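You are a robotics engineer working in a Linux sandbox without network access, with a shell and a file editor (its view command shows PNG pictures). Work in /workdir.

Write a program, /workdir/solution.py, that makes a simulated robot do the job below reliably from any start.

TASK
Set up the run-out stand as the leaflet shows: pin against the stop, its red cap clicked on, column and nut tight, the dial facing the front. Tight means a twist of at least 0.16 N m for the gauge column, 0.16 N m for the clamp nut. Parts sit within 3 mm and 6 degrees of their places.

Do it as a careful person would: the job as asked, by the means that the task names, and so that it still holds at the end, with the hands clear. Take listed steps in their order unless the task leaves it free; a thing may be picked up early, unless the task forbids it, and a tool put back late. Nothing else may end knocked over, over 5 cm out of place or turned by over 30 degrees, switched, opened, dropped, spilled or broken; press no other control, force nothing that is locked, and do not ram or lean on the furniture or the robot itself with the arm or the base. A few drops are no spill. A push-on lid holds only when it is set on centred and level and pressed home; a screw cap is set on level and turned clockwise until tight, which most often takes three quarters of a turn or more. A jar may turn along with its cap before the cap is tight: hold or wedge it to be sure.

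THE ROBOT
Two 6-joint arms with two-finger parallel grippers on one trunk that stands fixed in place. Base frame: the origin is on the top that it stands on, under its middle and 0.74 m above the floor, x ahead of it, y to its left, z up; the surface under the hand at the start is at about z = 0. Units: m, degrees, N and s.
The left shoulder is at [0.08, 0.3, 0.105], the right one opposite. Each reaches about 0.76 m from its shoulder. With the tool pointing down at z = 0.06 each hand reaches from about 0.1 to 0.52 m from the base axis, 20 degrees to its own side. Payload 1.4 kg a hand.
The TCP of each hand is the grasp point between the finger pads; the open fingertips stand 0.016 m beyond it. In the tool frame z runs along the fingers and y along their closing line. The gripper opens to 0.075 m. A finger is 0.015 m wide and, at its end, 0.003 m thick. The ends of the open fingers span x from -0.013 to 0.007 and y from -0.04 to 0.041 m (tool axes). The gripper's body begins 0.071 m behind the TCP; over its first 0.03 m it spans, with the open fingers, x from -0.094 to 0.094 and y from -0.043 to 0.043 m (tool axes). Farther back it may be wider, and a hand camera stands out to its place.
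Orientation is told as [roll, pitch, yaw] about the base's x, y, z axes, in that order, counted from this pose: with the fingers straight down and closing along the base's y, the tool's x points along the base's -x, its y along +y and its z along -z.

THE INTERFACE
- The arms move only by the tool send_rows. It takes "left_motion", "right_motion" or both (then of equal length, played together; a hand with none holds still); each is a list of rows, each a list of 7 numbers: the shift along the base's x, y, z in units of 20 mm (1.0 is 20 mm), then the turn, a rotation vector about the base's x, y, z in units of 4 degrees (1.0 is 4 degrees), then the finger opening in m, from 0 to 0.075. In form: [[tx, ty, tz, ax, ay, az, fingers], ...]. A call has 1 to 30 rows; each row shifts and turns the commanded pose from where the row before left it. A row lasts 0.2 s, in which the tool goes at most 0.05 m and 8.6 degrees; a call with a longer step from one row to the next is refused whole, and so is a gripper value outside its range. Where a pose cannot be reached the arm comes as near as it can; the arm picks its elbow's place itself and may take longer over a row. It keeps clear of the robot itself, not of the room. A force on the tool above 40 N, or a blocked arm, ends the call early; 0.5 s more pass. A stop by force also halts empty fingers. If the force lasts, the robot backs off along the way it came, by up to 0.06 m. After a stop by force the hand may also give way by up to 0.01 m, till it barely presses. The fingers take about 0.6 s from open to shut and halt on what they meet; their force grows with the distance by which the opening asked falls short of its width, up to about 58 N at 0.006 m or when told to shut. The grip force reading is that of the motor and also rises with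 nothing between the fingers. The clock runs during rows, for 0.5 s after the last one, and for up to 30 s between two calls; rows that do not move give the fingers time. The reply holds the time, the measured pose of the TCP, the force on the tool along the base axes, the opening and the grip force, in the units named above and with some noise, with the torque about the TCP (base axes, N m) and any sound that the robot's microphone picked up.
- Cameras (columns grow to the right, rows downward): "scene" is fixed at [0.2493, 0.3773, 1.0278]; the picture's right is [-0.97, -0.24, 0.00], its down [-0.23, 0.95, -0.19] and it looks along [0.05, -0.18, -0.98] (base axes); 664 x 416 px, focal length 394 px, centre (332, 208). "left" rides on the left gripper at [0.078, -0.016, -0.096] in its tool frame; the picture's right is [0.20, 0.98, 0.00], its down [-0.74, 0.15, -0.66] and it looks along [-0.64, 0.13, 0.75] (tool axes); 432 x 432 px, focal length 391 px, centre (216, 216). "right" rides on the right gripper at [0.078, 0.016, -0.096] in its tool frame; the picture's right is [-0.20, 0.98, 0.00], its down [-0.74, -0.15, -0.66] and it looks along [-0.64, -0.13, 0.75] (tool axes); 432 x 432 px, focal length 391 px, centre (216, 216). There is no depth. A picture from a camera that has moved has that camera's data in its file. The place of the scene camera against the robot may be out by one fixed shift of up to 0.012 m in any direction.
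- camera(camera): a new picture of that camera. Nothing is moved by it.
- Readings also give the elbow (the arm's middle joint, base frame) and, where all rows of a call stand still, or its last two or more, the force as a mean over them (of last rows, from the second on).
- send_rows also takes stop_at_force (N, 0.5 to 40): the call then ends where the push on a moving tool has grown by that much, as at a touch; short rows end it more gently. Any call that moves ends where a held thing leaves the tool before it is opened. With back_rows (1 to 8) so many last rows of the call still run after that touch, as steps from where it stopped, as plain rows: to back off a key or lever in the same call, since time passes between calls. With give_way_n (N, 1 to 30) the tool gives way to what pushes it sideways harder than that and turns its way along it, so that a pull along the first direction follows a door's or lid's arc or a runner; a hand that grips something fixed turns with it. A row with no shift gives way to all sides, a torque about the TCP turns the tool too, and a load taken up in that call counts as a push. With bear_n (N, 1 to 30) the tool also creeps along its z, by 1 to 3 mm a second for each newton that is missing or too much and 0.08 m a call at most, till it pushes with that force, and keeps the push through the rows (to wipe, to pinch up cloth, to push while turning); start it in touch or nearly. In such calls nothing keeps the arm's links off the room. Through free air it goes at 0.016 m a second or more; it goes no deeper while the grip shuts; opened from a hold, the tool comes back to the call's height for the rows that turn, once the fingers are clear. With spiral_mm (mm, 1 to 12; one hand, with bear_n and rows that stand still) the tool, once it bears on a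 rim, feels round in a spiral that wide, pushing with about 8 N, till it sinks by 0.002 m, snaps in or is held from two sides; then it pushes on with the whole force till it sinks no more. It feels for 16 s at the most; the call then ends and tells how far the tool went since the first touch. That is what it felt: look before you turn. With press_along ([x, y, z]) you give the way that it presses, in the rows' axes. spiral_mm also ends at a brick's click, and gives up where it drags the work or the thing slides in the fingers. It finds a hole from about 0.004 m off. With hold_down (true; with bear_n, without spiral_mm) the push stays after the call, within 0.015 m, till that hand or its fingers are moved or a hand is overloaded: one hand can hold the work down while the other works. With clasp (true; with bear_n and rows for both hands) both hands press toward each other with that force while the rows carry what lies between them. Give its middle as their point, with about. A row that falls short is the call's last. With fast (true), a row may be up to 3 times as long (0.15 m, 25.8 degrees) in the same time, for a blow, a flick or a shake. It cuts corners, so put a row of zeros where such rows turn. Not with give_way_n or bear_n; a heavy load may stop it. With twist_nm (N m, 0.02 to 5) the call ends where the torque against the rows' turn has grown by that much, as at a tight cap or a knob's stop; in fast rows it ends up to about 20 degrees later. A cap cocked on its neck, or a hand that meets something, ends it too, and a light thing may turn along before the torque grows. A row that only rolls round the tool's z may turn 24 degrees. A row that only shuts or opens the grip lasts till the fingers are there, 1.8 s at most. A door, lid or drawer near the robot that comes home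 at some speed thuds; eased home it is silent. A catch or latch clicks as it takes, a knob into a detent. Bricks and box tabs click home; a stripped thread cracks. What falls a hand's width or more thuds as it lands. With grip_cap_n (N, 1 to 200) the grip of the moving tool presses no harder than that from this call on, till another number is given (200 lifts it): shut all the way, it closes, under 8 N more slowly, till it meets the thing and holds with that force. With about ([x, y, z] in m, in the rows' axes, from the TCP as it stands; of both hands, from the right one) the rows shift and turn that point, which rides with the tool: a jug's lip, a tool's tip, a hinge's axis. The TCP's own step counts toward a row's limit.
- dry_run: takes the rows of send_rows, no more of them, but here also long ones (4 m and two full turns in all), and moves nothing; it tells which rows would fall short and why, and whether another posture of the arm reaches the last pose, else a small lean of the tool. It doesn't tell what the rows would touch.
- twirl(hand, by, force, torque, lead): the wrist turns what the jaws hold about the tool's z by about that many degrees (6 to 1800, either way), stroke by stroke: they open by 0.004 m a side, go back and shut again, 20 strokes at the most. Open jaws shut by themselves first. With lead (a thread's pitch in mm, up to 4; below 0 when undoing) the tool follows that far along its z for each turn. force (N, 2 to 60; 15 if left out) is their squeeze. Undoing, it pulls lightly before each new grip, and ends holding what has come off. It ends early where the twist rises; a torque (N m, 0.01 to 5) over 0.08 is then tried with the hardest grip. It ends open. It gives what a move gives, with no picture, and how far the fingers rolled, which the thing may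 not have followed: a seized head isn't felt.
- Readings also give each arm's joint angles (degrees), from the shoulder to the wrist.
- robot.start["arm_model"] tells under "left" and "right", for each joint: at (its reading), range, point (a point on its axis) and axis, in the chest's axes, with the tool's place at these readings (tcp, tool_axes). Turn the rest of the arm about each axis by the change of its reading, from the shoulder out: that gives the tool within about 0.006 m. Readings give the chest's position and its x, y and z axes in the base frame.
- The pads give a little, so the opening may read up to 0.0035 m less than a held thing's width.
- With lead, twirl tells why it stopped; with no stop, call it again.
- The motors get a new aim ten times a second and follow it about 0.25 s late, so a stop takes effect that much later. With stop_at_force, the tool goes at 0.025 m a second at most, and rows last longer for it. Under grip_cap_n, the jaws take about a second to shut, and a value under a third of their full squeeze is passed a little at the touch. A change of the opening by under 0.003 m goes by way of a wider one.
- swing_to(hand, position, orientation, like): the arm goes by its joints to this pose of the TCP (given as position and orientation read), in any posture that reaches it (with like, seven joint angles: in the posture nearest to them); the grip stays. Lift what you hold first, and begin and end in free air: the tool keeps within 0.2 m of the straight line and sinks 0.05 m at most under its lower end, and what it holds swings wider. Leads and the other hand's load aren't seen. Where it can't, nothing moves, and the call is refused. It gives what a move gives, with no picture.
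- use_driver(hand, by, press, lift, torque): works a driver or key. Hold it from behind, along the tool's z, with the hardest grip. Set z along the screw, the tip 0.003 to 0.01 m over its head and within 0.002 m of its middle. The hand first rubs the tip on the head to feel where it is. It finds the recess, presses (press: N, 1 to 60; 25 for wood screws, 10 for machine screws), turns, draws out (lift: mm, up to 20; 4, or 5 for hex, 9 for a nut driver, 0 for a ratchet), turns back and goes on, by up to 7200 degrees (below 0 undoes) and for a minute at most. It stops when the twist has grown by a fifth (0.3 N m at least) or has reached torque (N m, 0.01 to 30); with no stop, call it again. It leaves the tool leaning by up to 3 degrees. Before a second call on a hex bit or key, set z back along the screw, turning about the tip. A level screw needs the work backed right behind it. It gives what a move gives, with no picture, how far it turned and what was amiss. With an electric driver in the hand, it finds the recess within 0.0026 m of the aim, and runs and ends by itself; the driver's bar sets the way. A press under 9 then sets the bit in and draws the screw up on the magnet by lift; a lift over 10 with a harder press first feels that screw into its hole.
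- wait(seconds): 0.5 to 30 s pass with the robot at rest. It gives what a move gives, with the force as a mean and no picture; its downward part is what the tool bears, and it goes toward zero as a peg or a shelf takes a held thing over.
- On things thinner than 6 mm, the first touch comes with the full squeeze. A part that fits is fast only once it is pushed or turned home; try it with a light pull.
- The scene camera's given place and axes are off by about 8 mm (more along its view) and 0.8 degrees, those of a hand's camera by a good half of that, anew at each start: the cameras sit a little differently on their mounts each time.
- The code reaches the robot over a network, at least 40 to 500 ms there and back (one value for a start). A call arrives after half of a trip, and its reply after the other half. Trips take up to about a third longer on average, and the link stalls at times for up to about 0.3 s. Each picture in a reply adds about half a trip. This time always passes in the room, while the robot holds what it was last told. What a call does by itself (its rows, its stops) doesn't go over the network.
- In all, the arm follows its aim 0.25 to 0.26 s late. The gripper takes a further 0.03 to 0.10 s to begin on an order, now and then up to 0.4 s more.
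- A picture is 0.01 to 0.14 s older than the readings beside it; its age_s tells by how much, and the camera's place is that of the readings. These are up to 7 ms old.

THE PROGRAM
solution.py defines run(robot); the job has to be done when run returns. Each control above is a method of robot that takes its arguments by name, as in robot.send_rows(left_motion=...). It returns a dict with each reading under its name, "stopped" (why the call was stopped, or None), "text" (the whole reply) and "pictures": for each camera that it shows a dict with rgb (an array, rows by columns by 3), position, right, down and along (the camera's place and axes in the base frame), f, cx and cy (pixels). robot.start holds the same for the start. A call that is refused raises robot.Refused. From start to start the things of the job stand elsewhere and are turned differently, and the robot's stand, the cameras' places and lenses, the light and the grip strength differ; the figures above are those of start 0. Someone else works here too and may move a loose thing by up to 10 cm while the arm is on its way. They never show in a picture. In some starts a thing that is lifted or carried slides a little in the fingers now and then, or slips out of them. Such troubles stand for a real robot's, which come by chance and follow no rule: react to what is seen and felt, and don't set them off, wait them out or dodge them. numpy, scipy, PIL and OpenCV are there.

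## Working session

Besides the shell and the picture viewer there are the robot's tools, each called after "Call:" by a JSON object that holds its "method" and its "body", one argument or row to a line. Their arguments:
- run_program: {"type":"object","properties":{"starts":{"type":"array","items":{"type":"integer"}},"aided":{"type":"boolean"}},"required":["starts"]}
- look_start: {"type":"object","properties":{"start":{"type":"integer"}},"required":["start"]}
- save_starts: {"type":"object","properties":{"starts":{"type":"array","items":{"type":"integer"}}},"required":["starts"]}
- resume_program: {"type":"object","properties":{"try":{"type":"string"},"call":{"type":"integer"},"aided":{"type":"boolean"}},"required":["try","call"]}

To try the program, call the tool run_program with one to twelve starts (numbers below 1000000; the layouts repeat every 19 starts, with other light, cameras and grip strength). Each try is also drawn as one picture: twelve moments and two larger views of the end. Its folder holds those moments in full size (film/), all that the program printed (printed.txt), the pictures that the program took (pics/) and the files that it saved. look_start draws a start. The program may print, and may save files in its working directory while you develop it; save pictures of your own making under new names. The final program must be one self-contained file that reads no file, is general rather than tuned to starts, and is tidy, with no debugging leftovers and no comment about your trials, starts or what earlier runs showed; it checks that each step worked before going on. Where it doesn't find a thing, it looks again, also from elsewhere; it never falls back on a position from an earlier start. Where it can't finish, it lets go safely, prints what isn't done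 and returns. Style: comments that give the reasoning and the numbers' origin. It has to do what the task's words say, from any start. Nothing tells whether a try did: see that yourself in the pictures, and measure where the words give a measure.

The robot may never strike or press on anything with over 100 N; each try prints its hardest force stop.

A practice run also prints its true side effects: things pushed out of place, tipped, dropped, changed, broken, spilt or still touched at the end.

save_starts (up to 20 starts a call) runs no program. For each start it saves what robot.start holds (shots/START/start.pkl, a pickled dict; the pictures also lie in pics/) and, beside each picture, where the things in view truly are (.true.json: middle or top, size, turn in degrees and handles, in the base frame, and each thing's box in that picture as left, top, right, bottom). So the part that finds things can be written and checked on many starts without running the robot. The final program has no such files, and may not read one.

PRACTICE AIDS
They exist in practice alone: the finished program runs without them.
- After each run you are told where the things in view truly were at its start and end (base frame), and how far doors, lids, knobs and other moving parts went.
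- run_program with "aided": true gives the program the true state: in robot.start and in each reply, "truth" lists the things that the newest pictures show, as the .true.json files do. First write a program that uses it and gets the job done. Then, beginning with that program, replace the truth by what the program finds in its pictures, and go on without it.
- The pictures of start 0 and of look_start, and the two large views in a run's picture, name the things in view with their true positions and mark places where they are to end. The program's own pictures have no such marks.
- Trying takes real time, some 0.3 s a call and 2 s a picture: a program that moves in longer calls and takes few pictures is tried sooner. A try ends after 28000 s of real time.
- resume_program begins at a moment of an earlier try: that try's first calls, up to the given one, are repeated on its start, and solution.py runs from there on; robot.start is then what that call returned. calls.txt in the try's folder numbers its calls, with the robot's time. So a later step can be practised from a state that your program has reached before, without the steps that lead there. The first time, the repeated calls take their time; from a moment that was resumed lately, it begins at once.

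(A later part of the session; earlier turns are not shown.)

```bash
cd /workdir; cat src/h_fitter.py
```

```text
# ---------------------------------------------------------------- picking up and fitting

BACK = at(0, 0, -45)        # from here the camera sees a part just beyond the fingertips
PLAY = 0.02                 # how much wider than a part the fingers come to it
HOVER = 0.014               # the gap at which a part is first held over its place


def leeway(kind, seat):
    """The covariance of where a fitted part may be."""
    swing = carried(at(0, -STUD) @ seat)[:, 5] * 3 * DEG * (kind in SWINGING)
    return in_axes(doubt(1 + 2.5 * kind.way, 2), seat[:3, :3]) + np.outer(swing, swing)


def give(kind):
    """How far off a fitted part may look. Those in a socket can only lean a little, or else stand 6 mm too high."""
    return 0.003 if kind in (VEE, STOP, ROD, SLEEVE) else 0.002


class Planner:
    """Finds grips that serve at both ends of a carry, and rests for a change of grip where there are none."""
    REGRIP = 5.0        # the cost of one more carry

    def __init__(self, bench, thing, grips):
        self.bench, self.thing, self.kind, self.grips = bench, thing, thing.kind, grips
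        self.poses, self.widths, self.liking = map(np.array, zip(*grips))
        self.space = functools.cache(lambda gap: bench.space(min(gap, OPEN), False, [thing]))

    def access(self, place, play, through=True):
        """For each grip and each turn of the part, what it costs to have the hand on it at a place.

        With through, the way in and out counts too, and whether the camera sees the part from there.
        """
        poses = place.pose @ self.kind.turns @ self.poses[:, None]
        costs, out = np.full(poses.shape[:2], np.inf), (place.depth + HOVER) * place.way
        level = 0.75 if self.kind is ARM else 0.6       # how far the closing line may be from level, as a sine
        for width in set(self.widths):
            space = self.space(width + play)
            ok = (self.widths == width)[:, None] & (poses[..., 2, 2] < 0.1) & (abs(poses[..., 2, 1]) < level)
            costs[ok] = space.cost(poses[ok][:, None])
            ok &= costs < np.inf
            if through and ok.any():
                T, survey = poses[ok], self.bench.survey
                costs[ok] += space.cost(np.stack([shifted(T, out / 2), shifted(T, out), T @ at(0, 0, -22), T @ BACK], 1))
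                costs[ok] += 1.5 * space.obstacles.hides(T[:, :3, 3], (T @ BACK @ survey.mount)[:, :3, 3])
                costs[ok] += 0.3 * abs(survey.motor_joints(T)[:, 4:]).sum(1)
        return costs

    def seating(self, goal):
        """The same for the part's final place; what is screwed on needs room for a long clockwise stroke."""
        costs = self.access(goal, PLAY / 2)
        if self.kind in SCREWED:
            free = self.access(goal, PLAY, False) < 2
            run = np.cumprod([np.roll(free, steps, 1) for steps in range(12)], 0).sum(0)
            costs += np.where(run > 3, 0.7 * (12 - run), np.inf)
        return costs

    def releases(self, rest):
        """The poses in which a part may be let go to come to a rest: just so, a little higher, or leaning."""
        if rest.depth or rest.ends is not None:
            return [rest]
        pose = rest.pose
        places = [rest, rest._replace(pose=shifted(pose, 0.004 * Z), cost=rest.cost + 4, ends=pose)]
        points, middle = apply(pose, np.concatenate(self.kind.shape.corners)), apply(pose, self.kind.balance)
        base = points[points[:, 2] < 0.0015]
        for side in np.r_[pose[:3, :3].T, -pose[:3, :3].T] if len(base) else ():
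            edge = base[(base @ side).argmax()]
            reach = (edge - middle) @ side
            # It stays 12 degrees short of tipping over that edge, and its middle falls 2 cm at the most.
            lean = min(np.arctan2(reach, middle[2]) / DEG - 12, np.arctan2(0.02, reach) / DEG, 45)
            if abs(side[2]) < 0.1 and lean > 8:
                R = about(unit(np.cross(Z, side)), lean)
                leaning = frame(R, edge - R @ edge) @ pose
                lift = -apply(leaning, np.concatenate(self.kind.shape.corners))[:, 2].min()
                places.append(Place(shifted(leaning, lift * Z), cost=rest.cost + 4, ends=pose))
        return places

    def rests(self, setting, loosely):
        """The rests from which the part can get to its place, each at the cost of that.

        With them come the costs of each grip for the next leg. Loosely counts on more than the exact rests.
        """
        rests = self.bench.rests(self.thing)
        holds = np.array([self.access(rest, PLAY).min(1) for rest in rests]).reshape(len(rests), len(self.grips))
        takes, puts = holds + 0.5 * self.liking + self.REGRIP, holds + np.array([rest.cost for rest in rests])[:, None]
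        onward, eased = (takes + setting).min(1), set()
        for _ in range(5):      # rests from which the place is reached in one leg, in two, and so on
            for i in [i for i in np.argsort(onward + 50 * np.isin(range(len(rests)), list(eased))) if onward[i] < np.inf][:14 * loosely]:
                if i not in eased:
                    puts[i] = np.min([self.access(place, PLAY / 2).min(1) + place.cost for place in self.releases(rests[i])], 0)
                    eased.add(i)
            leg = (puts + onward[:, None]).min(0, initial=np.inf)
            onward = np.minimum(onward, (takes + leg).min(1))
        return [rest._replace(cost=rest.cost + cost) for rest, cost in zip(rests, onward) if cost < np.inf], leg

    def setting(self, goal):
        return self.seating(goal).min(1) + self.liking

    def first_leg(self, start, goal):
        """The rests to choose from if the part cannot go straight to its place, and the picks that get it there.

        A pick is a grip, a turn of the part as it lies, and the fingers' play; the best comes first.
        """
        plays, setting = (PLAY, 0.35 * PLAY), self.setting(goal)
        taking = np.array([self.access(start, play) + 3 * (play < PLAY) for play in plays])
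        least, rests, leg = taking.min((0, 2)), [], setting
        for loosely, fair in (False, self.REGRIP + 3), (True, 6 * self.REGRIP):
            if (least + leg).min() > fair and least.min() < np.inf:
                places, costs = self.rests(setting, loosely)
                if (least + costs + 0.5 * self.liking).min() < (least + leg).min():
                    rests, leg = places, costs + 0.5 * self.liking
        log(' plan', self.kind.name, 'direct %.1f' % (least + setting).min(), *(['via %.1f' % (least + leg).min(), len(rests)] if rests else []))  #dbg
        if (least + leg).min() == np.inf:       # from somewhere else it may go better
            rests, leg = None, self.liking
        total = taking + leg[:, None]
        order = zip(*np.unravel_index(np.argsort(total, None)[:40], total.shape))
        return rests, [(self.grips[g], self.kind.turns[i], plays[p]) for p, g, i in order if total[p, g, i] < np.inf]

    def pushed(self, point, way):
        """The poses that the part passes on the table while a fingertip takes a point of it along a way."""
        poses, step = [self.bench.pose(self.thing)], way / 6
        for _ in range(6):
            middle = apply(poses[-1], self.kind.balance)
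            lever = (apply(poses[-1] @ inv(poses[0]), point) - middle) * [1, 1, 0]
            # The table's friction resists a turn as if it acted at some 0.6 of the part's radius.
            spin = np.cross(lever, step) / (lever @ lever + (0.6 * self.kind.radius) ** 2)
            poses.append(frame(turn(spin), middle + step - np.cross(spin, lever)) @ shifted(poses[-1], -middle))
        return poses

    def shoves(self):
        """Pushes that open up grips, the surest first: the tool's first and last pose, and where the part ends."""
        bench, shape, pose = self.bench, self.kind.shape, self.bench.pose(self.thing)
        points, middle = shape_balls(shape, pose)[:, :3], apply(pose, self.kind.balance)
        floor, around, beside, options = max(0, points[:, 2].min()), bench.space(0), self.space(0), []
        points[:, 2] = np.maximum(points[:, 2], floor + 0.012)      # so that what it lies on counts as no obstacle
        along = unit(max(pose[:3, :3].T, key=lambda axis: np.ptp(points[:, :2] @ axis[:2])) * [1, 1, 0])
        tips = np.array([frame(about(Z, bearing(middle - bench.hand.arm.foot)) @ about(Y, -lean) @ about(Z, roll) @ DOWN)
                         for roll in range(-90, 91, 30) for lean in (0, 20, 40)]) @ at(0, 0, -FINGER[0, 0])
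        for heading, end, length in itertools.product(range(0, 360, 30), (-0.35, 0, 0.35), (0.02, 0.035, 0.05)):
            way = about(Z, heading) @ along
            ray = middle + end * np.ptp(points @ along) * along - np.arange(0.1, 0, -0.001)[:, None] * way
            gaps = shape.distance(apply(inv(pose), ray))
            i = (gaps < 0.001).argmax()
            first = shifted(tips, [*(ray[i] - 0.014 * way)[:2], floor + 0.006])
            last = shifted(first, (0.011 + length) * way)
            costs = around.cost(np.stack([first @ BACK, first @ at(0, 0, -20), first], 1), 0.004)
            costs += beside.cost(np.stack([(first + last) / 2, last, last @ BACK], 1), 0.004)
            if i < 4 or costs.min() == np.inf:
                continue
            # The fingertip may meet it 4 mm to either side, and slides along a face that it meets at a slant.
            tracks = [self.pushed(ray[i] + side * np.cross(Z, way), length * way) for side in (-0.004, 0.004)]
            room = [beside.obstacles.distance(apply(T @ inv(pose), points)).min() for track in tracks for T in track]
            if min(room) > min(room[0], 0.003) - 0.001:
                grips = min(np.exp(-self.access(Place(track[-1]), PLAY).min(1) / 3).sum() for track in tracks)
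                costs += 30 * length - 2 * np.log(min(grips, 6) + 0.001) + 6 * (1 - (gaps[i - 4] - gaps[i]) / 0.004)
                options += [(costs[j], first[j], last[j], between(tracks[0][-1], tracks[1][-1], 0.5)) for j in np.argsort(costs)[:4]]
        return [option[1:] for option in sorted(options, key=lambda option: option[0])[:60] if option[0] < np.inf]


class Fitter:
    """Takes a part from where it is to its place."""
    PITCH = 0.00125         # of the M8 threads
    TWIST = {COLUMN: 0.25, NUT: 0.3}    # well over what is asked; on the column's shaft the pads slip at about 0.3
    STROKE = 204            # degrees that the 30 rows of one call turn

    def __init__(self, bench):
        self.bench, self.hand, self.survey = bench, bench.hand, bench.survey
        self.looked_for = None      # the part that a search has just found; a fainter match will do for it
        self.first_hold = None      # how the part lay in the fingers as they closed, or after it last slid
        self.exit = None            # the straight way out of the tight place that the hand is in
        self.capped = False         # once the cap has clicked on, a pull at it would take the pin along

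    def withdraw(self):
        exit, self.exit = self.exit, None
        if exit is not None:
            self.hand.line(exit, 0.006)
        self.hand.resume()

    def grasp(self, thing, picks, out):
        """Close the fingers on a part, by the first of the picks that the arm can get to."""
        bench, hand = self.bench, self.hand
        bench.watch()
        for grip, turn, play in picks:
            T, gap = bench.pose(thing) @ turn @ grip.pose, min(OPEN, grip.width + play)
            space, hand.opening = bench.space(max(gap, hand.gap)), gap
            if space.go(T @ BACK, then=[shifted(T, out), T]):
                break
        else:
            raise Cornered(thing)
        log(' pick', thing.kind.name, show(grip.pose), (hand.q / DEG).round())  #dbg
        just_found, self.looked_for = thing is self.looked_for, None
        least = bench.GOOD - 0.05 if just_found else bench.SURE
        for _ in range(3):
            view = hand.look()
            if bench.sunk(thing) and any(bench.sight(view, holder) for holder in bench.loose(HOLDER)):
                least = bench.FAINT     # upright steel mirrors the mat, but the holder tells where it is
            view = bench.unexplained(view, thing)
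            match = bench.sight(view, thing, least) or bench.sight(view, thing, bench.SURE, 7)
            if not match and not (just_found and bench.hidden(view, thing)):
                raise Missing(thing)
            pose = (self.survey.camera(view.q) @ match.pose if match else bench.pose(thing)) @ turn
            T = pose @ grip.pose
            if np.linalg.norm((T @ BACK)[:3, 3] - hand.tool[:3, 3]) < 0.008:
                break
            hand.line(T @ BACK)
        bench.watch(view)
        self.exit = T @ BACK
        hand.line(shifted(T @ at(0, 0, -5), 0.005 * Z))
        hand.settle(shifted(T, 0.004 * Z), within=0.0008)       # leaning fingertips would wedge on the mat
        hand.line(T, 0.002)
        hold = inv(hand.tool) @ pose
        self.close(thing, grip.width)
        log('  gripped', hand.gap, hand.reply[hand.side + '_grip_force'], six(offset(inv(grip.pose), hold)))  #dbg
        # The pads centre the part and square it up, but leave it as it was in their own plane.
        slid = offset(np.eye(4), hold @ grip.pose) * [1, 0, 1, 0, 1, 0]
        bench.held = thing
        bench.hold = self.first_hold = nudge(np.eye(4), slid) @ inv(grip.pose)
        self.exit = shifted(T, out)

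    def close(self, thing, width):
        """Shut the fingers, and make sure by their opening that the part is between them."""
        hand, gap = self.hand, self.hand.opening
        hand.grip(0)
        if not -0.005 < hand.gap - width < 0.002:
            log('  closed on', hand.gap)  #dbg
            hand.grip(gap)
            raise Missing(thing)
        hand.width = width

    def open(self, play=PLAY / 2):
        """Take the push off and let go; the map then has the part where the fingers had it."""
        bench, hand = self.bench, self.hand
        tool, width, hand.width = hand.tool, hand.width, None
        hand.line(tool)
        hand.grip(width + play)
        bench.enter(bench.held, tool @ bench.hold, doubt(1.5, 1.5))
        bench.held, self.exit = None, tool @ BACK

    def draw_out(self, depth):
        """Lift the held part out of the holder; if it jams and takes the holder along, put both back."""
        hand, gripped, name = self.hand, self.hand.tool, self.bench.held.kind.name
        for rise in 0.012, depth + HOVER:
            hand.line(shifted(gripped, rise * Z), 0.006)
            log('  drawn %.0f' % (rise / MM), hand.force, hand.moment)  #dbg
            if np.linalg.norm(hand.moment[:2]) > 0.22:      # the holder hangs off-centre with 0.4 N m
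                hand.line(gripped, 0.003)
                self.open()
                hand.barred.append(hand.q)
                raise Setback('the %s jams in the holder' % name)

    def check_hold(self, view):
        """See how the part lies in the fingers now; it may have slid between the pads, most likely downward."""
< truncated lines 254-401 >
...@ bench.hold
            short = self.slide(home, way, kind.depth, 15, enough)
            if short > enough:      # it may be home all the same, if it has slid in the fingers
                self.check_hold(hand.look())
                short = (hand.tool @ bench.hold - pose)[:3, 3] @ way
            if short > max(enough, 0.004) and attempt % 2:      # sight has failed twice: feel for the hole
                hand.line(hand.tool)
                hand.send([hand.aim] * 3, bear_n=10, spiral_mm=3, press_along=(-way).tolist())
                home = shifted(hand.tool, -((hand.tool @ bench.hold - pose)[:3, 3] @ way) * way)
                short = self.slide(home, way, kind.depth, 15, enough)
            log('  insert', kind.name, attempt, 'short %.1f' % (short / MM), hand.snapped)  #dbg
            if short < enough + 0.0005:
                return pose @ inv(bench.hold)
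            hand.line(hand.tool)
            self.withdraw()
        raise Setback('the %s does not go into its place' % kind.name)

    def click_on(self, seat):
        """Push the cap over the pin's end until it snaps.

        The camera looks down on it and so tells its height worst; that is tried out in steps of the chamfer's width.
        """
        hand, depth = self.hand, CAP.depth
        for steps in (0, 1, -1), (-2, 2, 0, -3):
            seen, way = self.line_up(seat, depth + 0.004)
            for step in steps:
                home = shifted(seen, (0.0007 + 0.0025 * step) * Z)      # the hand sinks a little as it advances
                self.exit = shifted(home, (depth + 0.008) * way)
                hand.settle(shifted(home, (depth + 0.003) * way), self.bench.hold[:3, 3])
                # A hard push against the pin's face would only lever the stop out of its socket.
                entered = self.slide(home, way, depth, 10, 0.003) < 0.003
                if entered and not hand.snapped:        # it snaps at about 15 N; till then the arm bends
                    self.slide(home, way, 0, 25, -0.012)
                log('  insert red cap', step, entered, hand.snapped)  #dbg
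                if hand.snapped:
                    self.capped = True
                    return
                hand.line(shifted(hand.tool, 0.004 * way))
                if entered:
                    raise Setback('the cap does not click')
        raise Setback('the cap does not go over the pin')

    def push_home(self, out):
        """Push the capped pin, which has slid that far out, back against the stop with the shut fingertips."""
        bench, hand = self.bench, self.hand
        face = bench.pose(bench.plate) @ dict(STEPS)[CAP] @ frame(p=2 * CAP.middle)
        tips = np.array([face @ turn @ frame(about(Y, tilt) @ DOWN) @ at(0, 0, -FINGER[0, 0])
                         for turn in CAP.turns for tilt in (-60, -45, -30, 30, 45, 60)])
        first, last = shifted(tips, (out + 0.008) * face[:3, 2]), shifted(tips, -0.002 * face[:3, 2])     # more would tilt the stop
        space = bench.space(0, but=[thing for thing in bench.things if thing.kind in (PIN, CAP)])
        costs = space.cost(np.stack([first @ BACK, first, last], 1)) + abs(self.survey.motor_joints(last)[:, 4:]).sum(1)
        for i in [i for i in np.argsort(costs)[:8] if costs[i] < np.inf]:
            space, hand.opening = bench.space(), 0
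            if space.go(first[i] @ BACK, then=[last[i]]):
                log('  push home %.1f' % (out / MM), show(inv(face) @ last[i]))  #dbg
                self.exit = first[i] @ BACK
                hand.settle(first[i], within=0.001)
                hand.line(last[i], 0.002)
                log('   pushed', hand.force)  #dbg
                hand.line(first[i], 0.003)
                return self.withdraw()

    def screw(self, axis):
        """Turn the held part clockwise about the z of its seat, stroke by stroke, until it is tight."""
        bench, hand, thing, hold, width = self.bench, self.hand, self.bench.held, self.bench.hold, self.hand.width

        def tool(degrees, level):
            return axis @ frame(about(Z, degrees), level * Z) @ inv(hold)

        def arc(start, end, level, lead=0.0):
            turns = np.linspace(start, end, 2 + int(abs(end - start) / 7))[1:]
            return self.survey.motor_joints(np.array([tool(a, level + lead * (a - start) / 360) for a in turns]))

        level, steps = apply(inv(axis), apply(hand.tool, hold[:3, 3]))[2], np.arange(6, self.STROKE + 1, 6)
        space = bench.space(width + PLAY, False, [thing])
        forth, back = (np.cumprod(space.cost(np.array([[tool(sense * a, level), tool(sense * a, 0)] for a in steps])) < 2.5).sum() * 6
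                       for sense in (-1, 1))
        while forth > 0 and hand.objection(arc(0, -forth, level)):
            forth -= 12
        back = min(back, self.STROKE - forth)
        while back > 0 and hand.objection(arc(0, back, level)):
            back -= 12
        log('  strokes', forth, back, 'level %.1f' % (level / MM))  #dbg
        start, total, press, stopped, tight = 0, 0, 0.003, '', False
        while not tight and total < 10 * 360 and forth + back > 40:     # neither thread has more than six turns
            try:
                before, twist = stopped, self.TWIST[thing.kind]
                stopped = hand.follow(arc(start, -forth, level - press, self.PITCH), twist_nm=twist) or ''
                now = inv(axis) @ hand.tool @ hold
                turned = (start - bearing(now[:3, 0]) + 30) % 360 - 30
                # Friction in the wrist stops a stroke now and then. At the seat the stop comes again at once
                # with the next grip, and the part holds against the hand as that eases back.
                tight = 'torque' in before and 'torque' in stopped and turned < 28 and hand.moment[2] < -0.12
                log('   stroke', stopped[:60], 'turned %.0f' % turned, show(now), hand.force, hand.moment)  #dbg
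            finally:        # what is on its thread cannot be drawn out
                self.open(0.014)
            hand.resume()
            level, press, total = max(0, level - self.PITCH * turned / 360), 0.0015, total + max(turned, 60)
            hand.must(arc(start - turned, 0 if tight else back, level))
            self.exit, start = hand.tool @ BACK, back
            if not tight:
                hand.settle(tool(start, level), hold[:3, 3], 0.001, 2)
                self.close(thing, width)
                bench.held = thing
        if not tight:
            self.open()
            raise Setback('the %s does not get tight' % thing.kind.name)

    def measure(self, view, thing, seat):
        """The match of a part that should be at a seat, with its pose on the plate, and how far off that looks."""
        kind = thing.kind
        plate = inv(self.survey.camera(view.q)) @ self.plate_here(view, SWINGING)
        match = view.match(kind.shape, plate @ seat, leeway(kind, seat), self.bench.screens(view, [thing]))
        if match: log('  seat', kind.name, 'score %.2f len %d' % (match.score, match.length), 'off %.1f' % (view.apart(kind.shape, plate @ seat, match.pose) / MM), six(offset(plate @ seat, match.pose)), snap('seat', view, [(kind.shape, match.pose)]))  #dbg
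        if match and match.score > self.bench.GOOD:
            return match._replace(pose=inv(plate) @ match.pose), view.apart(kind.shape, plate @ seat, match.pose)
        return None, np.inf

    def locate(self, thing, seat):
        """A part's pose on the plate from pictures of either side, or None if they do not show it.

        For a part without play it is enough that one picture shows it at its seat.
        """
        bench, kind = self.bench, thing.kind
        weight, pulls, firm = np.linalg.inv(leeway(kind, seat)), [], kind not in (*SWINGING, CAP)
        for heading in [None] * (firm and kind not in SCREWED) + [-45, 45]:      # from above, a height does not show
            middle = apply(bench.pose(bench.plate) @ seat, kind.middle)
            view = self.hand.look() if heading is None else bench.inspect(middle, heading, 55, 0.19 + kind.radius)
            match, off = self.measure(view, thing, seat) if view else (None, np.inf)
            if firm and off < give(kind):
                return seat
            if match:
                soften = np.linalg.inv(np.eye(6) + match.H @ doubt(0.5, 0.4))      # the plate is only seen so well
                weight = weight + soften @ match.H
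                pulls.append(soften @ (match.b + match.H @ offset(seat, match.pose)))
        if pulls: log('  located', kind.name, len(pulls), six(np.linalg.solve(weight, sum(pulls))), judge_one(bench, kind), [t[1] for k in SCREWED for t in true(k) or []])  #dbg
        return nudge(seat, np.linalg.solve(weight, sum(pulls))) if pulls else None

    def confirm(self, thing, seat):
        """See that a part sits at its seat, with a margin to the 3 mm and 6 degrees that are allowed."""
        bench, kind, seen = self.bench, thing.kind, self.locate(thing, seat)
        if kind is CAP and seen is not None and seen[0, 3] - seat[0, 3] > 0.0014:
            self.push_home(seen[0, 3] - seat[0, 3])
            seen = self.locate(thing, seat)
        if seen is None:
            thing.seat = None
            raise Missing(thing)
        shift, swing = (seen - seat)[:3] @ [*kind.middle, 1], np.linalg.norm(offset(seat, seen)[3:])
        # Nothing lies deeper than its seat, and the pin no farther in than the stop lets it.
        shift = np.linalg.norm([max(0, shift[0]) if kind is CAP else shift[0], shift[1], max(0, shift[2])])
        if kind is ARM and shift < 0.006:       # its play is centred later, with the dial
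            thing.seat = seen
        elif shift < (0.0018 if kind is DIAL else 0.0025) and swing < 5.5 * DEG:
            thing.seat = seat
        else:
            bench.enter(thing, bench.pose(bench.plate) @ seen, doubt(1, 1.5))
            raise Setback('the %s does not sit right' % kind.name)

    def centre(self, goal):
        """Swing the gauge arm by the dial in it until it looks straight, and let go with the tool at a pose.

        The wrist is so soft that it takes a slowly growing push to overcome the arm's friction.
        """
        bench, hand, arm = self.bench, self.hand, self.bench.gauge_arm()
        stem, along = apply(bench.hold, 0.032 * Z), bench.pose(bench.plate)[:3, 0]      # where it sits in the hole
        goal, force = shifted(goal, (hand.tool - goal)[2, 3] * Z), 0.0
        for _ in range(20):
            hand.press(goal, stem, force * along)
            match, _ = self.measure(hand.look(), arm, arm.seat)
            # Where the camera does not show the arm, the readings have to do; they miss a dial that tilts in its hole.
            off = apply(match.pose, ARM_FRONT)[0] if match else (apply(hand.tool, stem) - apply(goal, stem)) @ along
            arm.seat = at(0, STUD, 0, about(Z, off / MM / (STUD - PIN_LINE) / DEG)) @ at(0, -STUD) @ dict(STEPS)[ARM]
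            log('     centre %.2f off %.1f' % (force, off / MM), bool(match), six(difference(goal, hand.tool)), hand.force, judge_one(bench, ARM))  #dbg
            if abs(off) < 0.0007 or abs(force) > 10:
                break
            force -= np.sign(off) * np.clip(250 * abs(off), 0.4, 1)     # a newton moves the hand by 2 mm at the most
        hand.line(goal, 0.002)
        self.open()

    def goal(self, kind, seat):
        plate = self.bench.pose(self.bench.plate)
        return Place(plate @ seat, plate[:3, :3] @ kind.way, kind.depth)

    def put_away(self, seat):
        """Lay the held part down where it can be taken anew."""
        thing = self.bench.held
        planner = Planner(self.bench, thing, thing.kind.grips)
        self.set_down(planner.rests(planner.setting(self.goal(thing.kind, seat)), False)[0])

    def take(self, thing, goal):
        """Get a part into the hand, with a grip that serves at its place; False if it was finished where it sat."""
        bench, hand, kind = self.bench, self.hand, thing.kind
        for _ in range(6):
            start, away = Place(bench.pose(thing), Z, bench.sunk(thing)), difference(goal.pose, bench.pose(thing))[:3]
            along = away @ goal.way
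            partly_in = np.linalg.norm(away - along * goal.way) < 0.012 and -0.006 < along < goal.depth + 0.004
            if partly_in:
                start = Place(start.pose, goal.way, goal.depth - along)
            rests, picks = Planner(bench, thing, kind.grips).first_leg(start, goal)
            self.grasp(thing, picks, (start.depth + HOVER) * start.way)
            gripped = hand.tool
            if partly_in and kind in SCREWED and self.slide(shifted(gripped, 0.008 * Z), -Z) > 0.003:       # a light pull
                hand.line(gripped)
                self.screw(frame(about(Z, bearing(bench.pose(thing)[:3, 0])), [*bench.pose(thing)[:2, 3], goal.pose[2, 3]]))
                return False
            if partly_in and kind is DIAL and along < 0.003 and alike(kind, start.pose, goal.pose, 0.022):
                self.centre(goal.pose @ inv(bench.hold))
                return False
            if start.depth and not partly_in:
                self.draw_out(start.depth)
            self.withdraw()
            self.check_hold(hand.look())
            if rests == []:
                return True
            self.set_down(bench.rests(thing) if rests is None else rests)
        raise Setback('no grip serves for the ' + kind.name)

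    def fit(self, thing, seat):
        """Get a part to its seat, from wherever it lies or from the hand."""
        bench, hand, kind = self.bench, self.hand, thing.kind
        if kind is DIAL and not bench.held:     # the nut has dragged the gauge arm round
            arm = bench.gauge_arm()
            seen = self.locate(arm, arm.seat)
            arm.seat = arm.seat if seen is None else seen
        out, *across = (inv(bench.pose(bench.plate)) @ bench.pose(thing) - seat)[:3, 3]
        if self.capped and kind in (PIN, CAP) and not bench.held and -0.004 < out < 0.04 and np.hypot(*across) < 0.005:
            self.push_home(max(out, 0))
        elif bench.held or self.take(thing, self.goal(kind, seat)):
            # The pin comes down clear of the stop, the dial where the gauge arm's hole is; then they are moved across.
            aside = bench.swing() if kind is DIAL else 0.003 * (kind is PIN)
            seat = seat @ self.bring([self.goal(kind, shifted(seat, aside * X))], True)[1]
            home = self.click_on(seat) if kind is CAP else self.insert(shifted(seat, aside * X))
            along = bench.pose(bench.plate)[:3, 0]
            if kind in SCREWED:
                self.screw(home @ bench.hold)
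            elif kind is DIAL:
                self.centre(shifted(home, -aside * along))
            else:
                if kind is PIN:
                    self.slide(shifted(hand.tool, -aside * along), along, 0, 5, -0.006)
                self.open()
        self.withdraw()
        self.confirm(thing, seat)
```

```bash
cd /workdir; sed -n 250,405p src/h_fitter.py
```

```text
                raise Setback('the %s jams in the holder' % name)

    def check_hold(self, view):
        """See how the part lies in the fingers now; it may have slid between the pads, most likely downward."""
        bench, hold, best = self.bench, self.first_hold, None
        kind, screens, expected = bench.held.kind, bench.screens(view, [bench.held]), inv(self.survey.mount) @ hold
        down = carried(hold) @ np.r_[self.hand.tool[2, :3] * [MM, 0, MM], 0, 0, 0]
        roll = carried(at(0, 0, -DIAL_HUB))[:, 4] * DEG * (kind is DIAL)        # held by its rim, it turns like a wheel
        # It may be held as it was, have slid a little or, if it is long and smooth, have run through lengthwise.
        guesses = [(0, 1.2, 1, 1), (0, 2.5, 7, 7)] + [(run, 3.5, 4, 1) for run in (-12, 12, -24, 24)] * (kind in (PIN, ROD))
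        for run, mm, degrees, sunk in guesses:
            spread = carried(hold) @ doubt([mm, 0.4, mm], [0.7, degrees, 0.7]) @ carried(hold).T
            spread += np.outer(down, down) * sunk ** 2 + np.outer(roll, roll) * degrees ** 2
            match = view.match(kind.shape, expected @ at(0, 0, run), spread, screens)
            if not match or match.score < (best.score + (0.15 if run else 0.06) if best else bench.FAINT):
                continue
            # A part that merely looks a little larger or smaller in this light has not moved toward the camera.
            if not best or view.apart(kind.shape, best.pose, match.pose) > 0.001:
                best, bench.hold = match, self.survey.mount @ match.pose
                self.first_hold = bench.hold if mm > 2 else hold
        if best: log('  hold', 'score %.2f len %d' % (best.score, best.length), six(offset(np.eye(4), bench.hold @ inv(hold))), 'SLID' * (hold is not self.first_hold), 'tilt %.1f z %.1f' % (angle((self.survey.camera(view.q) @ best.pose)[:3, 2], Z), apply(self.survey.camera(view.q) @ best.pose, kind.middle)[2] / MM), [(t[2], round(t[0][2] / MM)) for t in true(kind) or []], snap('hold', view, [(kind.shape, best.pose)]))  #dbg
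        if not best:
            log('  hold NOT SEEN', snap('hold', view, [(kind.shape, expected)]))  #dbg
            self.hand.grip(0)       # a new reading of the opening tells whether it is gone

    def plate_here(self, view, but=()):
        """The plate's pose as this very picture has it, so that what is left of the arm's errors cancels."""
        bench, parts = self.bench, [thing for thing in self.bench.fitted() if thing.kind not in but]
        stand, screens = bench.stand(parts), bench.screens(view, [bench.plate, *parts])
        expected, covariance = self.survey.expect(view.q, bench.plate.key)
        spread = 2 * covariance + doubt([0.7, 0.7, 0.3], 0.1)
        match = view.match(stand, expected, spread, screens)
        if match: log('  plate', 'score %.2f len %d' % (match.score, match.length), six(offset(expected, match.pose)), snap('plate', view, [(stand, match.pose)] + ([(bench.held.kind.shape, inv(self.survey.mount) @ bench.hold)] if bench.held else [])))  #dbg
        if not match or match.length < 60:      # too little of it is in view to tell
            return bench.pose(bench.plate)
        if match.score < bench.SURE:            # it may have been pushed along
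            pushed = doubt([5, 5, 0.3], [0.1, 0.1, 2])
            wide = view.match(stand, expected, covariance + pushed, screens)
            if wide and wide.score > max(bench.SURE, match.score + 0.12):
                log('  plate shifted', 'score %.2f' % wide.score, six(offset(expected, wide.pose)))  #dbg
                bench.enter(bench.plate, bench.pose(bench.plate), pushed)
                self.survey.add(bench.plate.key, view.q, wide)
                return bench.pose(bench.plate)
            if match.score < bench.FAINT:
                raise Missing(bench.plate)
        # Neighbouring edge points err alike, so where they tell little, as of the tilt, the arm knows better.
        H, b = 0.05 * match.H, 0.05 * (match.b + match.H @ offset(expected, match.pose))
        log('   tempered', six(np.linalg.solve(H + np.linalg.inv(spread), b)))  #dbg
        return self.survey.camera(view.q) @ nudge(expected, np.linalg.solve(H + np.linalg.inv(spread), b))

    def bring(self, places, final=False):
        """Carry the held part to just before the best of some places; gives that place and the part's turn."""
        bench, kind = self.bench, self.bench.held.kind
        bench.watch()
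        planner = Planner(bench, bench.held, [Grip(inv(bench.hold), self.hand.width, 0)])
        places = places if final else [place for rest in places for place in planner.releases(rest)]
        costs = [(planner.seating(place) if final else planner.access(place, PLAY / 2))[0] + place.cost for place in places]
        costs = np.reshape(costs, (len(places), len(kind.turns)))
        for i, j in zip(*np.unravel_index(np.argsort(costs, None)[:6], costs.shape)):
            place, home = places[i], places[i].pose @ kind.turns[j] @ inv(bench.hold)
            if costs[i, j] < np.inf and bench.space().go(shifted(home, (place.depth + HOVER) * place.way), 0.016, [home]):
                return place, kind.turns[j]
        raise Setback('the arm cannot bring the %s to its place' % kind.name)

    def slide(self, home, way, depth=0, force=0, enough=0.001):
        """Take the part to a tool pose by short steps, till it stops following; gives how far it stays short.

        If that is more than enough, a push that grows up to the force takes it on.
        """
        hand, tip = self.hand, self.bench.hold[:3, 3]

        def short():
            return (apply(hand.tool, tip) - apply(home, tip)) @ way

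        def note(tag):  #dbg
            miss = apply(hand.tool, tip) - apply(home, tip); log('     slide', tag, 'short %.1f' % (short() / MM), ((miss - way * short()) / MM).round(1), six(difference(hand.tool, home))[3:].round(1), hand.force)  #dbg
        level, push, hand.snapped = short(), 5, False
        while level > -0.002 and short() - level < 0.002:       # that much trailing is a push of 7 N at the most
            before, level = level, level - (0.005 if 0.007 < level < depth - 0.005 else 0.002)
            hand.line(shifted(home, level * way), 0.0025, shifted(home, before * way))
            note('level %.1f' % (level / MM))  #dbg
        while push <= force and short() > enough and not hand.snapped and np.linalg.norm(hand.force) < 30:
            before = short()
            hand.press(shifted(home, before * way), tip, -push * way)
            note('push %d' % push)  #dbg
            push += 5 * (before - short() < 0.001)
        return short()

    def set_down(self, rests):
        """Lay the held part on the handiest of some rests or, failing that, on the table in any way that it can."""
        bench, hand, thing = self.bench, self.hand, self.bench.held
        place, turn = self.bring([*rests, *bench.makeshift_rests()])
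        log('  set down', show(place.pose), place.ends is not None, 'cost %.0f' % place.cost)  #dbg
        if place.depth:
            self.insert(inv(bench.pose(bench.plate)) @ place.pose)
        else:
            home = place.pose @ turn @ inv(bench.hold)
            self.check_hold(hand.look())
            # A part that has slid a little goes down as the hand is; it rights itself.
            lowest = [apply(pose, np.concatenate(thing.kind.shape.corners))[:, 2].min() for pose in (place.pose, home @ bench.hold)]
            home = shifted(home, (lowest[0] - lowest[1]) * Z)
            self.exit = shifted(home, HOVER * Z)
            hand.settle(shifted(home, 0.004 * Z), within=0.001)
            self.slide(home, Z)
        self.open()
        lying = (place.pose if place.ends is None else place.ends) @ turn
        shift = apply(bench.pose(thing), thing.kind.middle) - apply(place.pose @ turn, thing.kind.middle)
        bench.enter(thing, shifted(lying, shift * [1, 1, 0]), doubt(2, 1.5) if place.ends is None else doubt(4, 4))
        self.withdraw()

    def shove(self, thing):
        """With the shut fingertips, push a part that the fingers cannot get round out into the open."""
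        bench, hand = self.bench, self.hand
        for first, last, lying in Planner(bench, thing, thing.kind.grips).shoves():
            space, hand.opening = bench.space(), 0
            if space.go(first @ BACK, then=[last, first]):
                log('  shove', show(bench.pose(thing)), show(first), (last - first)[:3, 3] / MM, show(lying))  #dbg
                self.exit = first @ BACK
                hand.line(shifted(first, 0.003 * Z), 0.004)
                hand.settle(first, within=0.001, tries=2)
                with contextlib.suppress(Setback):      # as far as it will go
                    hand.line(last, 0.003, stop_at_force=25)
                bench.enter(thing, lying, doubt(10, 10))
                self.exit = shifted(hand.tool @ BACK, 0.008 * unit(first[:3, 3] - last[:3, 3]))
                return self.withdraw()
        raise Setback('the arm cannot get at the ' + thing.kind.name)

    def line_up(self, seat, gap):
        """Hold the part at a gap before its place, by sight; gives the tool's pose at home and the way out."""
        bench, hand, kind = self.bench, self.hand, self.bench.held.kind
        for _ in range(5):
            view = hand.look()
            self.check_hold(view)
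            plate = self.plate_here(view)
            home, way = plate @ seat @ inv(bench.hold), plate[:3, :3] @ kind.way
            near = shifted(home, gap * way)
            miss = difference(hand.tool @ bench.hold, near @ bench.hold)
            log('  miss', six(miss))  #dbg
            if np.linalg.norm(miss[3:]) > 12 * DEG or not bench.space(loaded=False).cost(np.array([[near]]))[0] < np.inf:
                raise Setback('the %s has turned in the fingers' % kind.name)
            hand.settle(near, bench.hold[:3, 3])
            if np.linalg.norm(miss[:3]) < 0.0015:
                break
        return home, way

    def insert(self, seat):
        """Put the held part into its place, or onto the start of its thread; gives the tool's pose at home."""
        bench, hand, kind = self.bench, self.hand, self.bench.held.kind
        enough = kind.depth + 0.001 if kind in SCREWED else 0.0015      # a thread begins up to 7 mm before the seat
        for attempt in range(4):
            home, way = self.line_up(seat, kind.depth + 0.004)
            self.exit, pose = shifted(home, (kind.depth + 0.008) * way), home @ bench.hold
            short = self.slide(home, way, kind.depth, 15, enough)
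            if short > enough:      # it may be home all the same, if it has slid in the fingers
                self.check_hold(hand.look())
                short = (hand.tool @ bench.hold - pose)[:3, 3] @ way
```

```bash
cd /workdir; cat src/b_parts.py
```

```text
# ---------------------------------------------------------------- the hand and the parts, in millimetres

# Cuts through a finger in tool axes: z, x at its back and front, y inside and outside from half the opening.
FINGER = np.array([(13.4, -4.8, 7.0, -0.2, 2.7), (-12.9, -28.6, 6.9, 0.7, 7.5), (-52, -62.7, 7.1, 3.2, 23.7)])
OPEN = 0.075


def fingers(gap):
    shape = Shape(2.5)
    for side in (-1, 1):
        cuts = [np.array([(x, side * (gap / 2 / MM + y), z) for x, y in ((back, i), (front, i), (front, o), (back, o))])
                for z, back, front, i, o in FINGER]
        shape.line(cuts[0][0], cuts[0][1]).line(cuts[0][1], cuts[0][2])
        for a, b in zip(cuts, cuts[1:]):
            shape.solid(np.r_[a, b]).line(a[0], b[0]).line(a[2], b[2]).line(a[1], b[1], weight=0.3)
    return shape


# The sizes of the parts were measured in close-ups of the hand cameras. Each part's frame lies in the middle
# of its foot. On the plate, x runs from the stop to the cap and y from the front to the back.
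PLATE_TOP, PIN_LINE, SOCKET, DOWELS, ROD_HOLE, STUD = 22.0, -33.5, -85.2, 45.1, 8.5, 44.5
HOLDER_TOP, DIAL_HUB = 46.0, 72.5
ARM_FRONT = MM * np.array([0, -40, 8])      # the middle of the gauge arm's hole for the dial


def base_plate():
    shape = Shape(4).box((-103.9, -65.8, 2.6), (103.9, 65.8, PLATE_TOP))
    shape.spacing = 1.5
    # What shows of a hole in the black plate is the foot of its 1.5 mm chamfer.
    shape.loop([(SOCKET + 8.5 * a, PIN_LINE + 8.5 * b, PLATE_TOP - 1.5) for a, b in ((-1, -1), (1, -1), (1, 1), (-1, 1))], 1.5 * Z)
    shape.ring((0, ROD_HOLE, PLATE_TOP - 1.5), 5.2, sunk=1.5)
    pegs = [(a * DOWELS, PIN_LINE + 13 * b, 3, 6.6) for a in (-1, 1) for b in (-1, 1)] + [(0, STUD, 4, 5.5)]
    for x, y, radius, height in pegs:
        shape.ring((x, y, PLATE_TOP + height), radius).block((x - 2, y - 2, PLATE_TOP), (x + 2, y + 2, PLATE_TOP + 6))
    return shape


def vee_block():
    outline = (-22, 0), (22, 0), (22, 40), (12, 40), (0, 28), (-12, 40), (-22, 40)
    shape = Shape().prism([(-13, y, z) for y, z in outline], 26 * X).block((-13, -22, 0), (13, 22, 28))
    for side in (-1, 1):
        shape.solid([(x, side * y, z) for x in (-13, 13) for y, z in ((0, 28), (22, 28), (22, 40), (12, 40))])
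    return shape


def end_stop():
    return Shape().box((-8, -8, 0), (8, 8, 61.4))


def test_pin():
    # The ends weigh more, as only they tell where along its length it lies.
    return Shape(2.5).lathe([(6, 0.4, 2), (6, 137.8, 2)]).join(pin_step(), np.eye(4))


def pin_step():
    return Shape(1).lathe([(4, 137.8, 0), (4, 149.5, 0.7)])


def red_cap():
    return Shape().lathe([(18, 0, 1), (18, 13.1, 0.5), (15.3, 16.6, 0.5)]).ring((0, 0, 0), 5.2, weight=0.7)


def gauge_column():
    return Shape().lathe([(13.9, 0, 1), (13.7, 15, 1), (8, 15, 0.5), (8, 81.6, 1), (3.8, 81.6, 0), (3.8, 88.6, 0.5)])


def height_sleeve():
    return Shape().lathe([(12, 0, 1), (12, 50.7, 1)]).ring((0, 0, 50.2), 8.4, sunk=0.6)


def guide_rod():
    return Shape(2).lathe([(5, 0.5, 2.5), (5, 93.5, 2.5)])


def gauge_arm():
    return Shape(2.5).box((-15, -54, 0), (15, 54, 15.9)).join(arm_holes(), np.eye(4))


def arm_holes():
    shape = Shape()
    for (y, radius), (face, way) in itertools.product(((38, 8.3), (2, 5.3), (-40, 4.2)), ((15.9, Z), (0, -Z))):
        shape.ring(y * Y + face * Z - way, radius, way, sunk=1).ring(y * Y + face * Z, radius + 1, way, weight=0.5)
    return shape


def clamp_nut():
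    return Shape().lathe([(8.5, 0, 1), (8.5, 9.5, 0), (15.8, 9.5, 1), (15.8, 20.3, 1)]).ring((0, 0, 20.3), 4.5, weight=0.5)


def dial_gauge():
    body = [(25, -9.6, 1), (28, -8.7, 0), (28, -3.6, 1), (27.5, -3.6, 0), (27.5, 9.5, 1)]
    stem = [(1.8, 0, 0.3), (1.8, 17.5, 0), (4, 17.5, 1), (4, 40.4, 0), (6.8, 40.4, 1), (6.8, 46, 0)]
    shape = Shape(2).lathe(body, (0, 0, DIAL_HUB), Y).ring((0, -9.9, DIAL_HUB), 1.9, Y, weight=0.5)
    return shape.lathe(stem).lathe([(3.9, 100, 0), (3.9, 108.5, 1)])


def gauge_holder():
    return Shape(3).box((-88, -27, 0), (88, 27, HOLDER_TOP))


def leaflet():
    shape = Shape(6).prism([(-210, -96, 0), (-210, 96, 0), (-210, 39, 265)], 420 * X)
    shape.solid([(x, y, z) for x in (-210, 210) for y, z in ((-96, 0), (96, 0), (39, 265))])
    return shape


# pose: of the tool in the part's frame; width: of the part between the pads; cost: how much it is disliked.
Grip = namedtuple('Grip', 'pose width cost')
MAT, RED, BLUE, BRASS, GREY = range(5)      # grey stands for white and black too
STEEP = range(-10, 51, 10)


def grips(point, width, tilts, best, heading=0, deep=0, cost=0.0):
    """Grips that bring the pads, deep mm beyond the TCP, to a point of the part.

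    The fingers lean by each tilt toward the heading; the camera then is under them.
    """
    return [Grip(at(*point, about(Z, heading) @ about(Y, -tilt) @ DOWN) @ at(0, 0, -deep), width * MM,
                 cost + abs(tilt - best) / 25) for tilt in tilts]


def makeshifts(point, width, deeps, heading=0, cost=2.0, step=10):
    """Grips from all round, for a part that has fallen over; the nearer to the fingertips, the less sure."""
    return [grips(point, width, [tilt], tilt, heading, deep, cost + deep / 8)[0] for tilt in range(0, 360, step) for deep in deeps]


def rescues(heights, width, deep):
    """Grips toward the ends of a long part, for getting it out of a corner."""
    return [grip for z in heights for grip in grips((0, 0, z), width, (-110, -90, -70, 70, 90, 110), 0, deep=deep, cost=1)]


class Kind:
    """One kind of thing, and how it is handled."""

    def __init__(self, name, shape, folds=1, flips=False, colour=GREY, falls=(), grips=(), depth=0, way=Z):
        self.name, self.shape, self.colour, self.grips = name, shape, colour, grips
        self.depth, self.way = depth * MM, way      # how far it slides home, and from which side of the plate
        points = np.concatenate([*shape.corners, shape.edges[:, :3]])
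        self.middle = (points.min(0) + points.max(0)) / 2
        self.radius = np.linalg.norm(points - self.middle, axis=1).max()
        volumes = [ConvexHull(corners).volume for corners in shape.corners]
        self.balance = np.average([corners.mean(0) for corners in shape.corners], 0, volumes)
        centred = frame(p=self.middle)
        self.turns = np.array([frame(about(Z, 360 * i / folds)) for i in range(folds)])     # that leave it the same
        if flips:
            self.turns = np.r_[self.turns, centred @ frame(about(Y, 180)) @ inv(centred) @ self.turns]
        # How it can lie on the table, with its middle over the origin, and after how many degrees that looks the same.
        self.stances = []
        for R in [np.eye(3), *falls]:
            place = -R @ self.middle * [1, 1, 0] - (points @ R[2]).min() * Z * bool(self.stances)
            self.stances.append((frame(R, place), 360 / (self.turns[:, :3, :3] @ R[2] @ R[2] > 0.999).sum()))


WALL = Shape().block((-900, 90, 0), (900, 300, 900))      # in the leaflet's frame: nothing behind it is safe
ROUND = 24
LYING, ON_EDGE, OVER = about(Y, 90), about(X, 90), about(Y, 180)
PLATE = Kind('base plate', base_plate())
HOLDER = Kind('holder', gauge_holder(), 2)
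LEAFLET = Kind('leaflet', leaflet())
VEE = Kind('vee block', vee_block(), 2, falls=[LYING, ON_EDGE, OVER], depth=9,
           grips=grips((0, 0, 26), 44, STEEP, 5) + grips((0, 0, 22), 26, STEEP, 5, 90, cost=0.5)
           + makeshifts((0, 0, 22), 44, (3, 8)) + makeshifts((0, 0, 20), 26, (2, 7), 90))
STOP = Kind('end stop', end_stop(), 4, True, BRASS, [LYING], depth=11,
            grips=grips((0, 0, 46), 16, STEEP, 10) + makeshifts((0, 0, 38), 16, (7, 10)) + rescues([54], 16, 8))
PIN = Kind('test pin', test_pin(), ROUND, falls=[LYING], depth=7,
           grips=[grip for z in (66, 76, 88) for grip in grips((0, 0, z), 12, range(35, 76, 10), 60, deep=6)
                  + grips((0, 0, z), 12, (-75, -65, -55), -65, deep=6, cost=0.5)]
           + makeshifts((0, 0, 74), 12, (10, 12)) + rescues((20, 46, 102, 126), 12, 11))
CAP = Kind('red cap', red_cap(), ROUND, colour=RED, falls=[OVER, LYING, about(Y, 128)], depth=12, way=X,
           grips=grips((0, 0, 11), 36, (0, 20, 30, 35, 40, 50, 60, 70, 80), 70, deep=9)
           + makeshifts((0, 0, 11), 36, (9,)) + makeshifts((0, 0, 6), 36, (9,)))
COLUMN = Kind('gauge column', gauge_column(), ROUND, falls=[about(Y, 94.2)], depth=7,
              grips=grips((0, 0, 62), 16, STEEP, 0) + makeshifts((0, 0, 42), 16, (6, 9)) + rescues((24, 68), 16, 7))
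SLEEVE = Kind('height sleeve', height_sleeve(), ROUND, True, BLUE, [LYING], depth=74,
              grips=grips((0, 0, 36), 24, STEEP, 10) + grips((0, 0, 26), 24, STEEP, 10, cost=0.5)
              + makeshifts((0, 0, 32), 24, (4, 8)) + rescues([44], 24, 8))
ROD = Kind('guide rod', guide_rod(), ROUND, True, falls=[LYING], depth=11,
           grips=grips((0, 0, 70), 10, STEEP, 20) + grips((0, 0, 80), 10, STEEP, 20)
           + makeshifts((0, 0, 62), 10, (11, 13)) + rescues((47, 84), 10, 12))
ARM = Kind('gauge arm', gauge_arm(), 1, True, falls=[LYING], depth=23,
           grips=[grip for heading in (90, -90) for y in (-36, -25, -14, -3, 8, 20, 32)
                  for grip in grips((0, y, 11), 30, range(-30, 41, 10), 0, heading, 8, (y / 20) ** 2)]
           + [grip for heading in (90, -90) for y in (-46, 46) for grip in grips((0, y, 12), 30, range(-50, 51, 10), 0, heading, 10, 6)]
           + [grip._replace(pose=at(0, 0, 8, LYING) @ grip.pose) for heading in (90, -90)
              for y in (-35, 0, 35) for grip in grips((0, y, 9), 16, (-20, 0, 20, 40), 0, heading, 9, 2 + abs(y) / 20)])
NUT = Kind('clamp nut', clamp_nut(), ROUND, falls=[OVER, LYING, about(Y, 52.5)], depth=7,
           grips=grips((0, 0, 15), 32, range(0, 41, 10), 0, deep=5) + makeshifts((0, 0, 15), 32, (7,)) + makeshifts((0, 0, 12), 32, (11,)))
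DIAL = Kind('dial gauge', dial_gauge(), falls=[ON_EDGE, ON_EDGE.T], depth=40,
            grips=grips((0, -2, DIAL_HUB), 56, range(0, 61, 10), 30, 90) + grips((0, 0, 75), 20, range(0, 61, 10), 30, cost=1)
            + grips((0, 0, 75), 20, range(0, 61, 10), 30, 180, cost=1)
            + [grip for heading in (90, -90) for grip in makeshifts((0, 0, DIAL_HUB), 56, (6, 10), heading)])

SCREWED = COLUMN, NUT
SWINGING = ARM, DIAL        # even under a tight nut they have some degrees of play round the column
# Two parts look much the same end for end: the edges that tell, and the turn that takes one way into the other.
TELLTALES = {PIN: (pin_step().fill(PIN.shape, np.eye(4)), at(0, 0, 138.2, OVER)),
             ARM: (arm_holes().fill(ARM.shape, np.eye(4)), frame(about(Z, 180)))}
HOLES = {PIN: (62, 8), ROD: (8, 18), DIAL: (-62, 6)}      # along the holder, and the height of the hole's floor

# The leaflet's steps, with each part's place on the plate. A 12 mm pin lies 6 * sqrt(2) above the root of a vee.
SEAT = 22.6     # the plate's true top; its edge, which is what shows, is chamfered
PIN_HEIGHT = SEAT + 28 + 8.5
STEPS = [(VEE, at(-DOWELS, PIN_LINE, SEAT)),
         (VEE, at(DOWELS, PIN_LINE, SEAT)),
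         (STOP, at(SOCKET, PIN_LINE, SEAT - 11.6)),
         (PIN, at(SOCKET + 8, PIN_LINE, PIN_HEIGHT, LYING)),
         (CAP, at(SOCKET + 8 + 138, PIN_LINE, PIN_HEIGHT, LYING)),
         (COLUMN, at(0, STUD, SEAT)),
         (SLEEVE, at(0, STUD, SEAT + 16.4)),
         (ROD, at(0, ROD_HOLE, SEAT - 11.6)),
         (ARM, at(0, STUD - 38, SEAT + 67)),
         (NUT, at(0, STUD, SEAT + 83)),
         (DIAL, at(0, PIN_LINE, PIN_HEIGHT + 6.4))]
```

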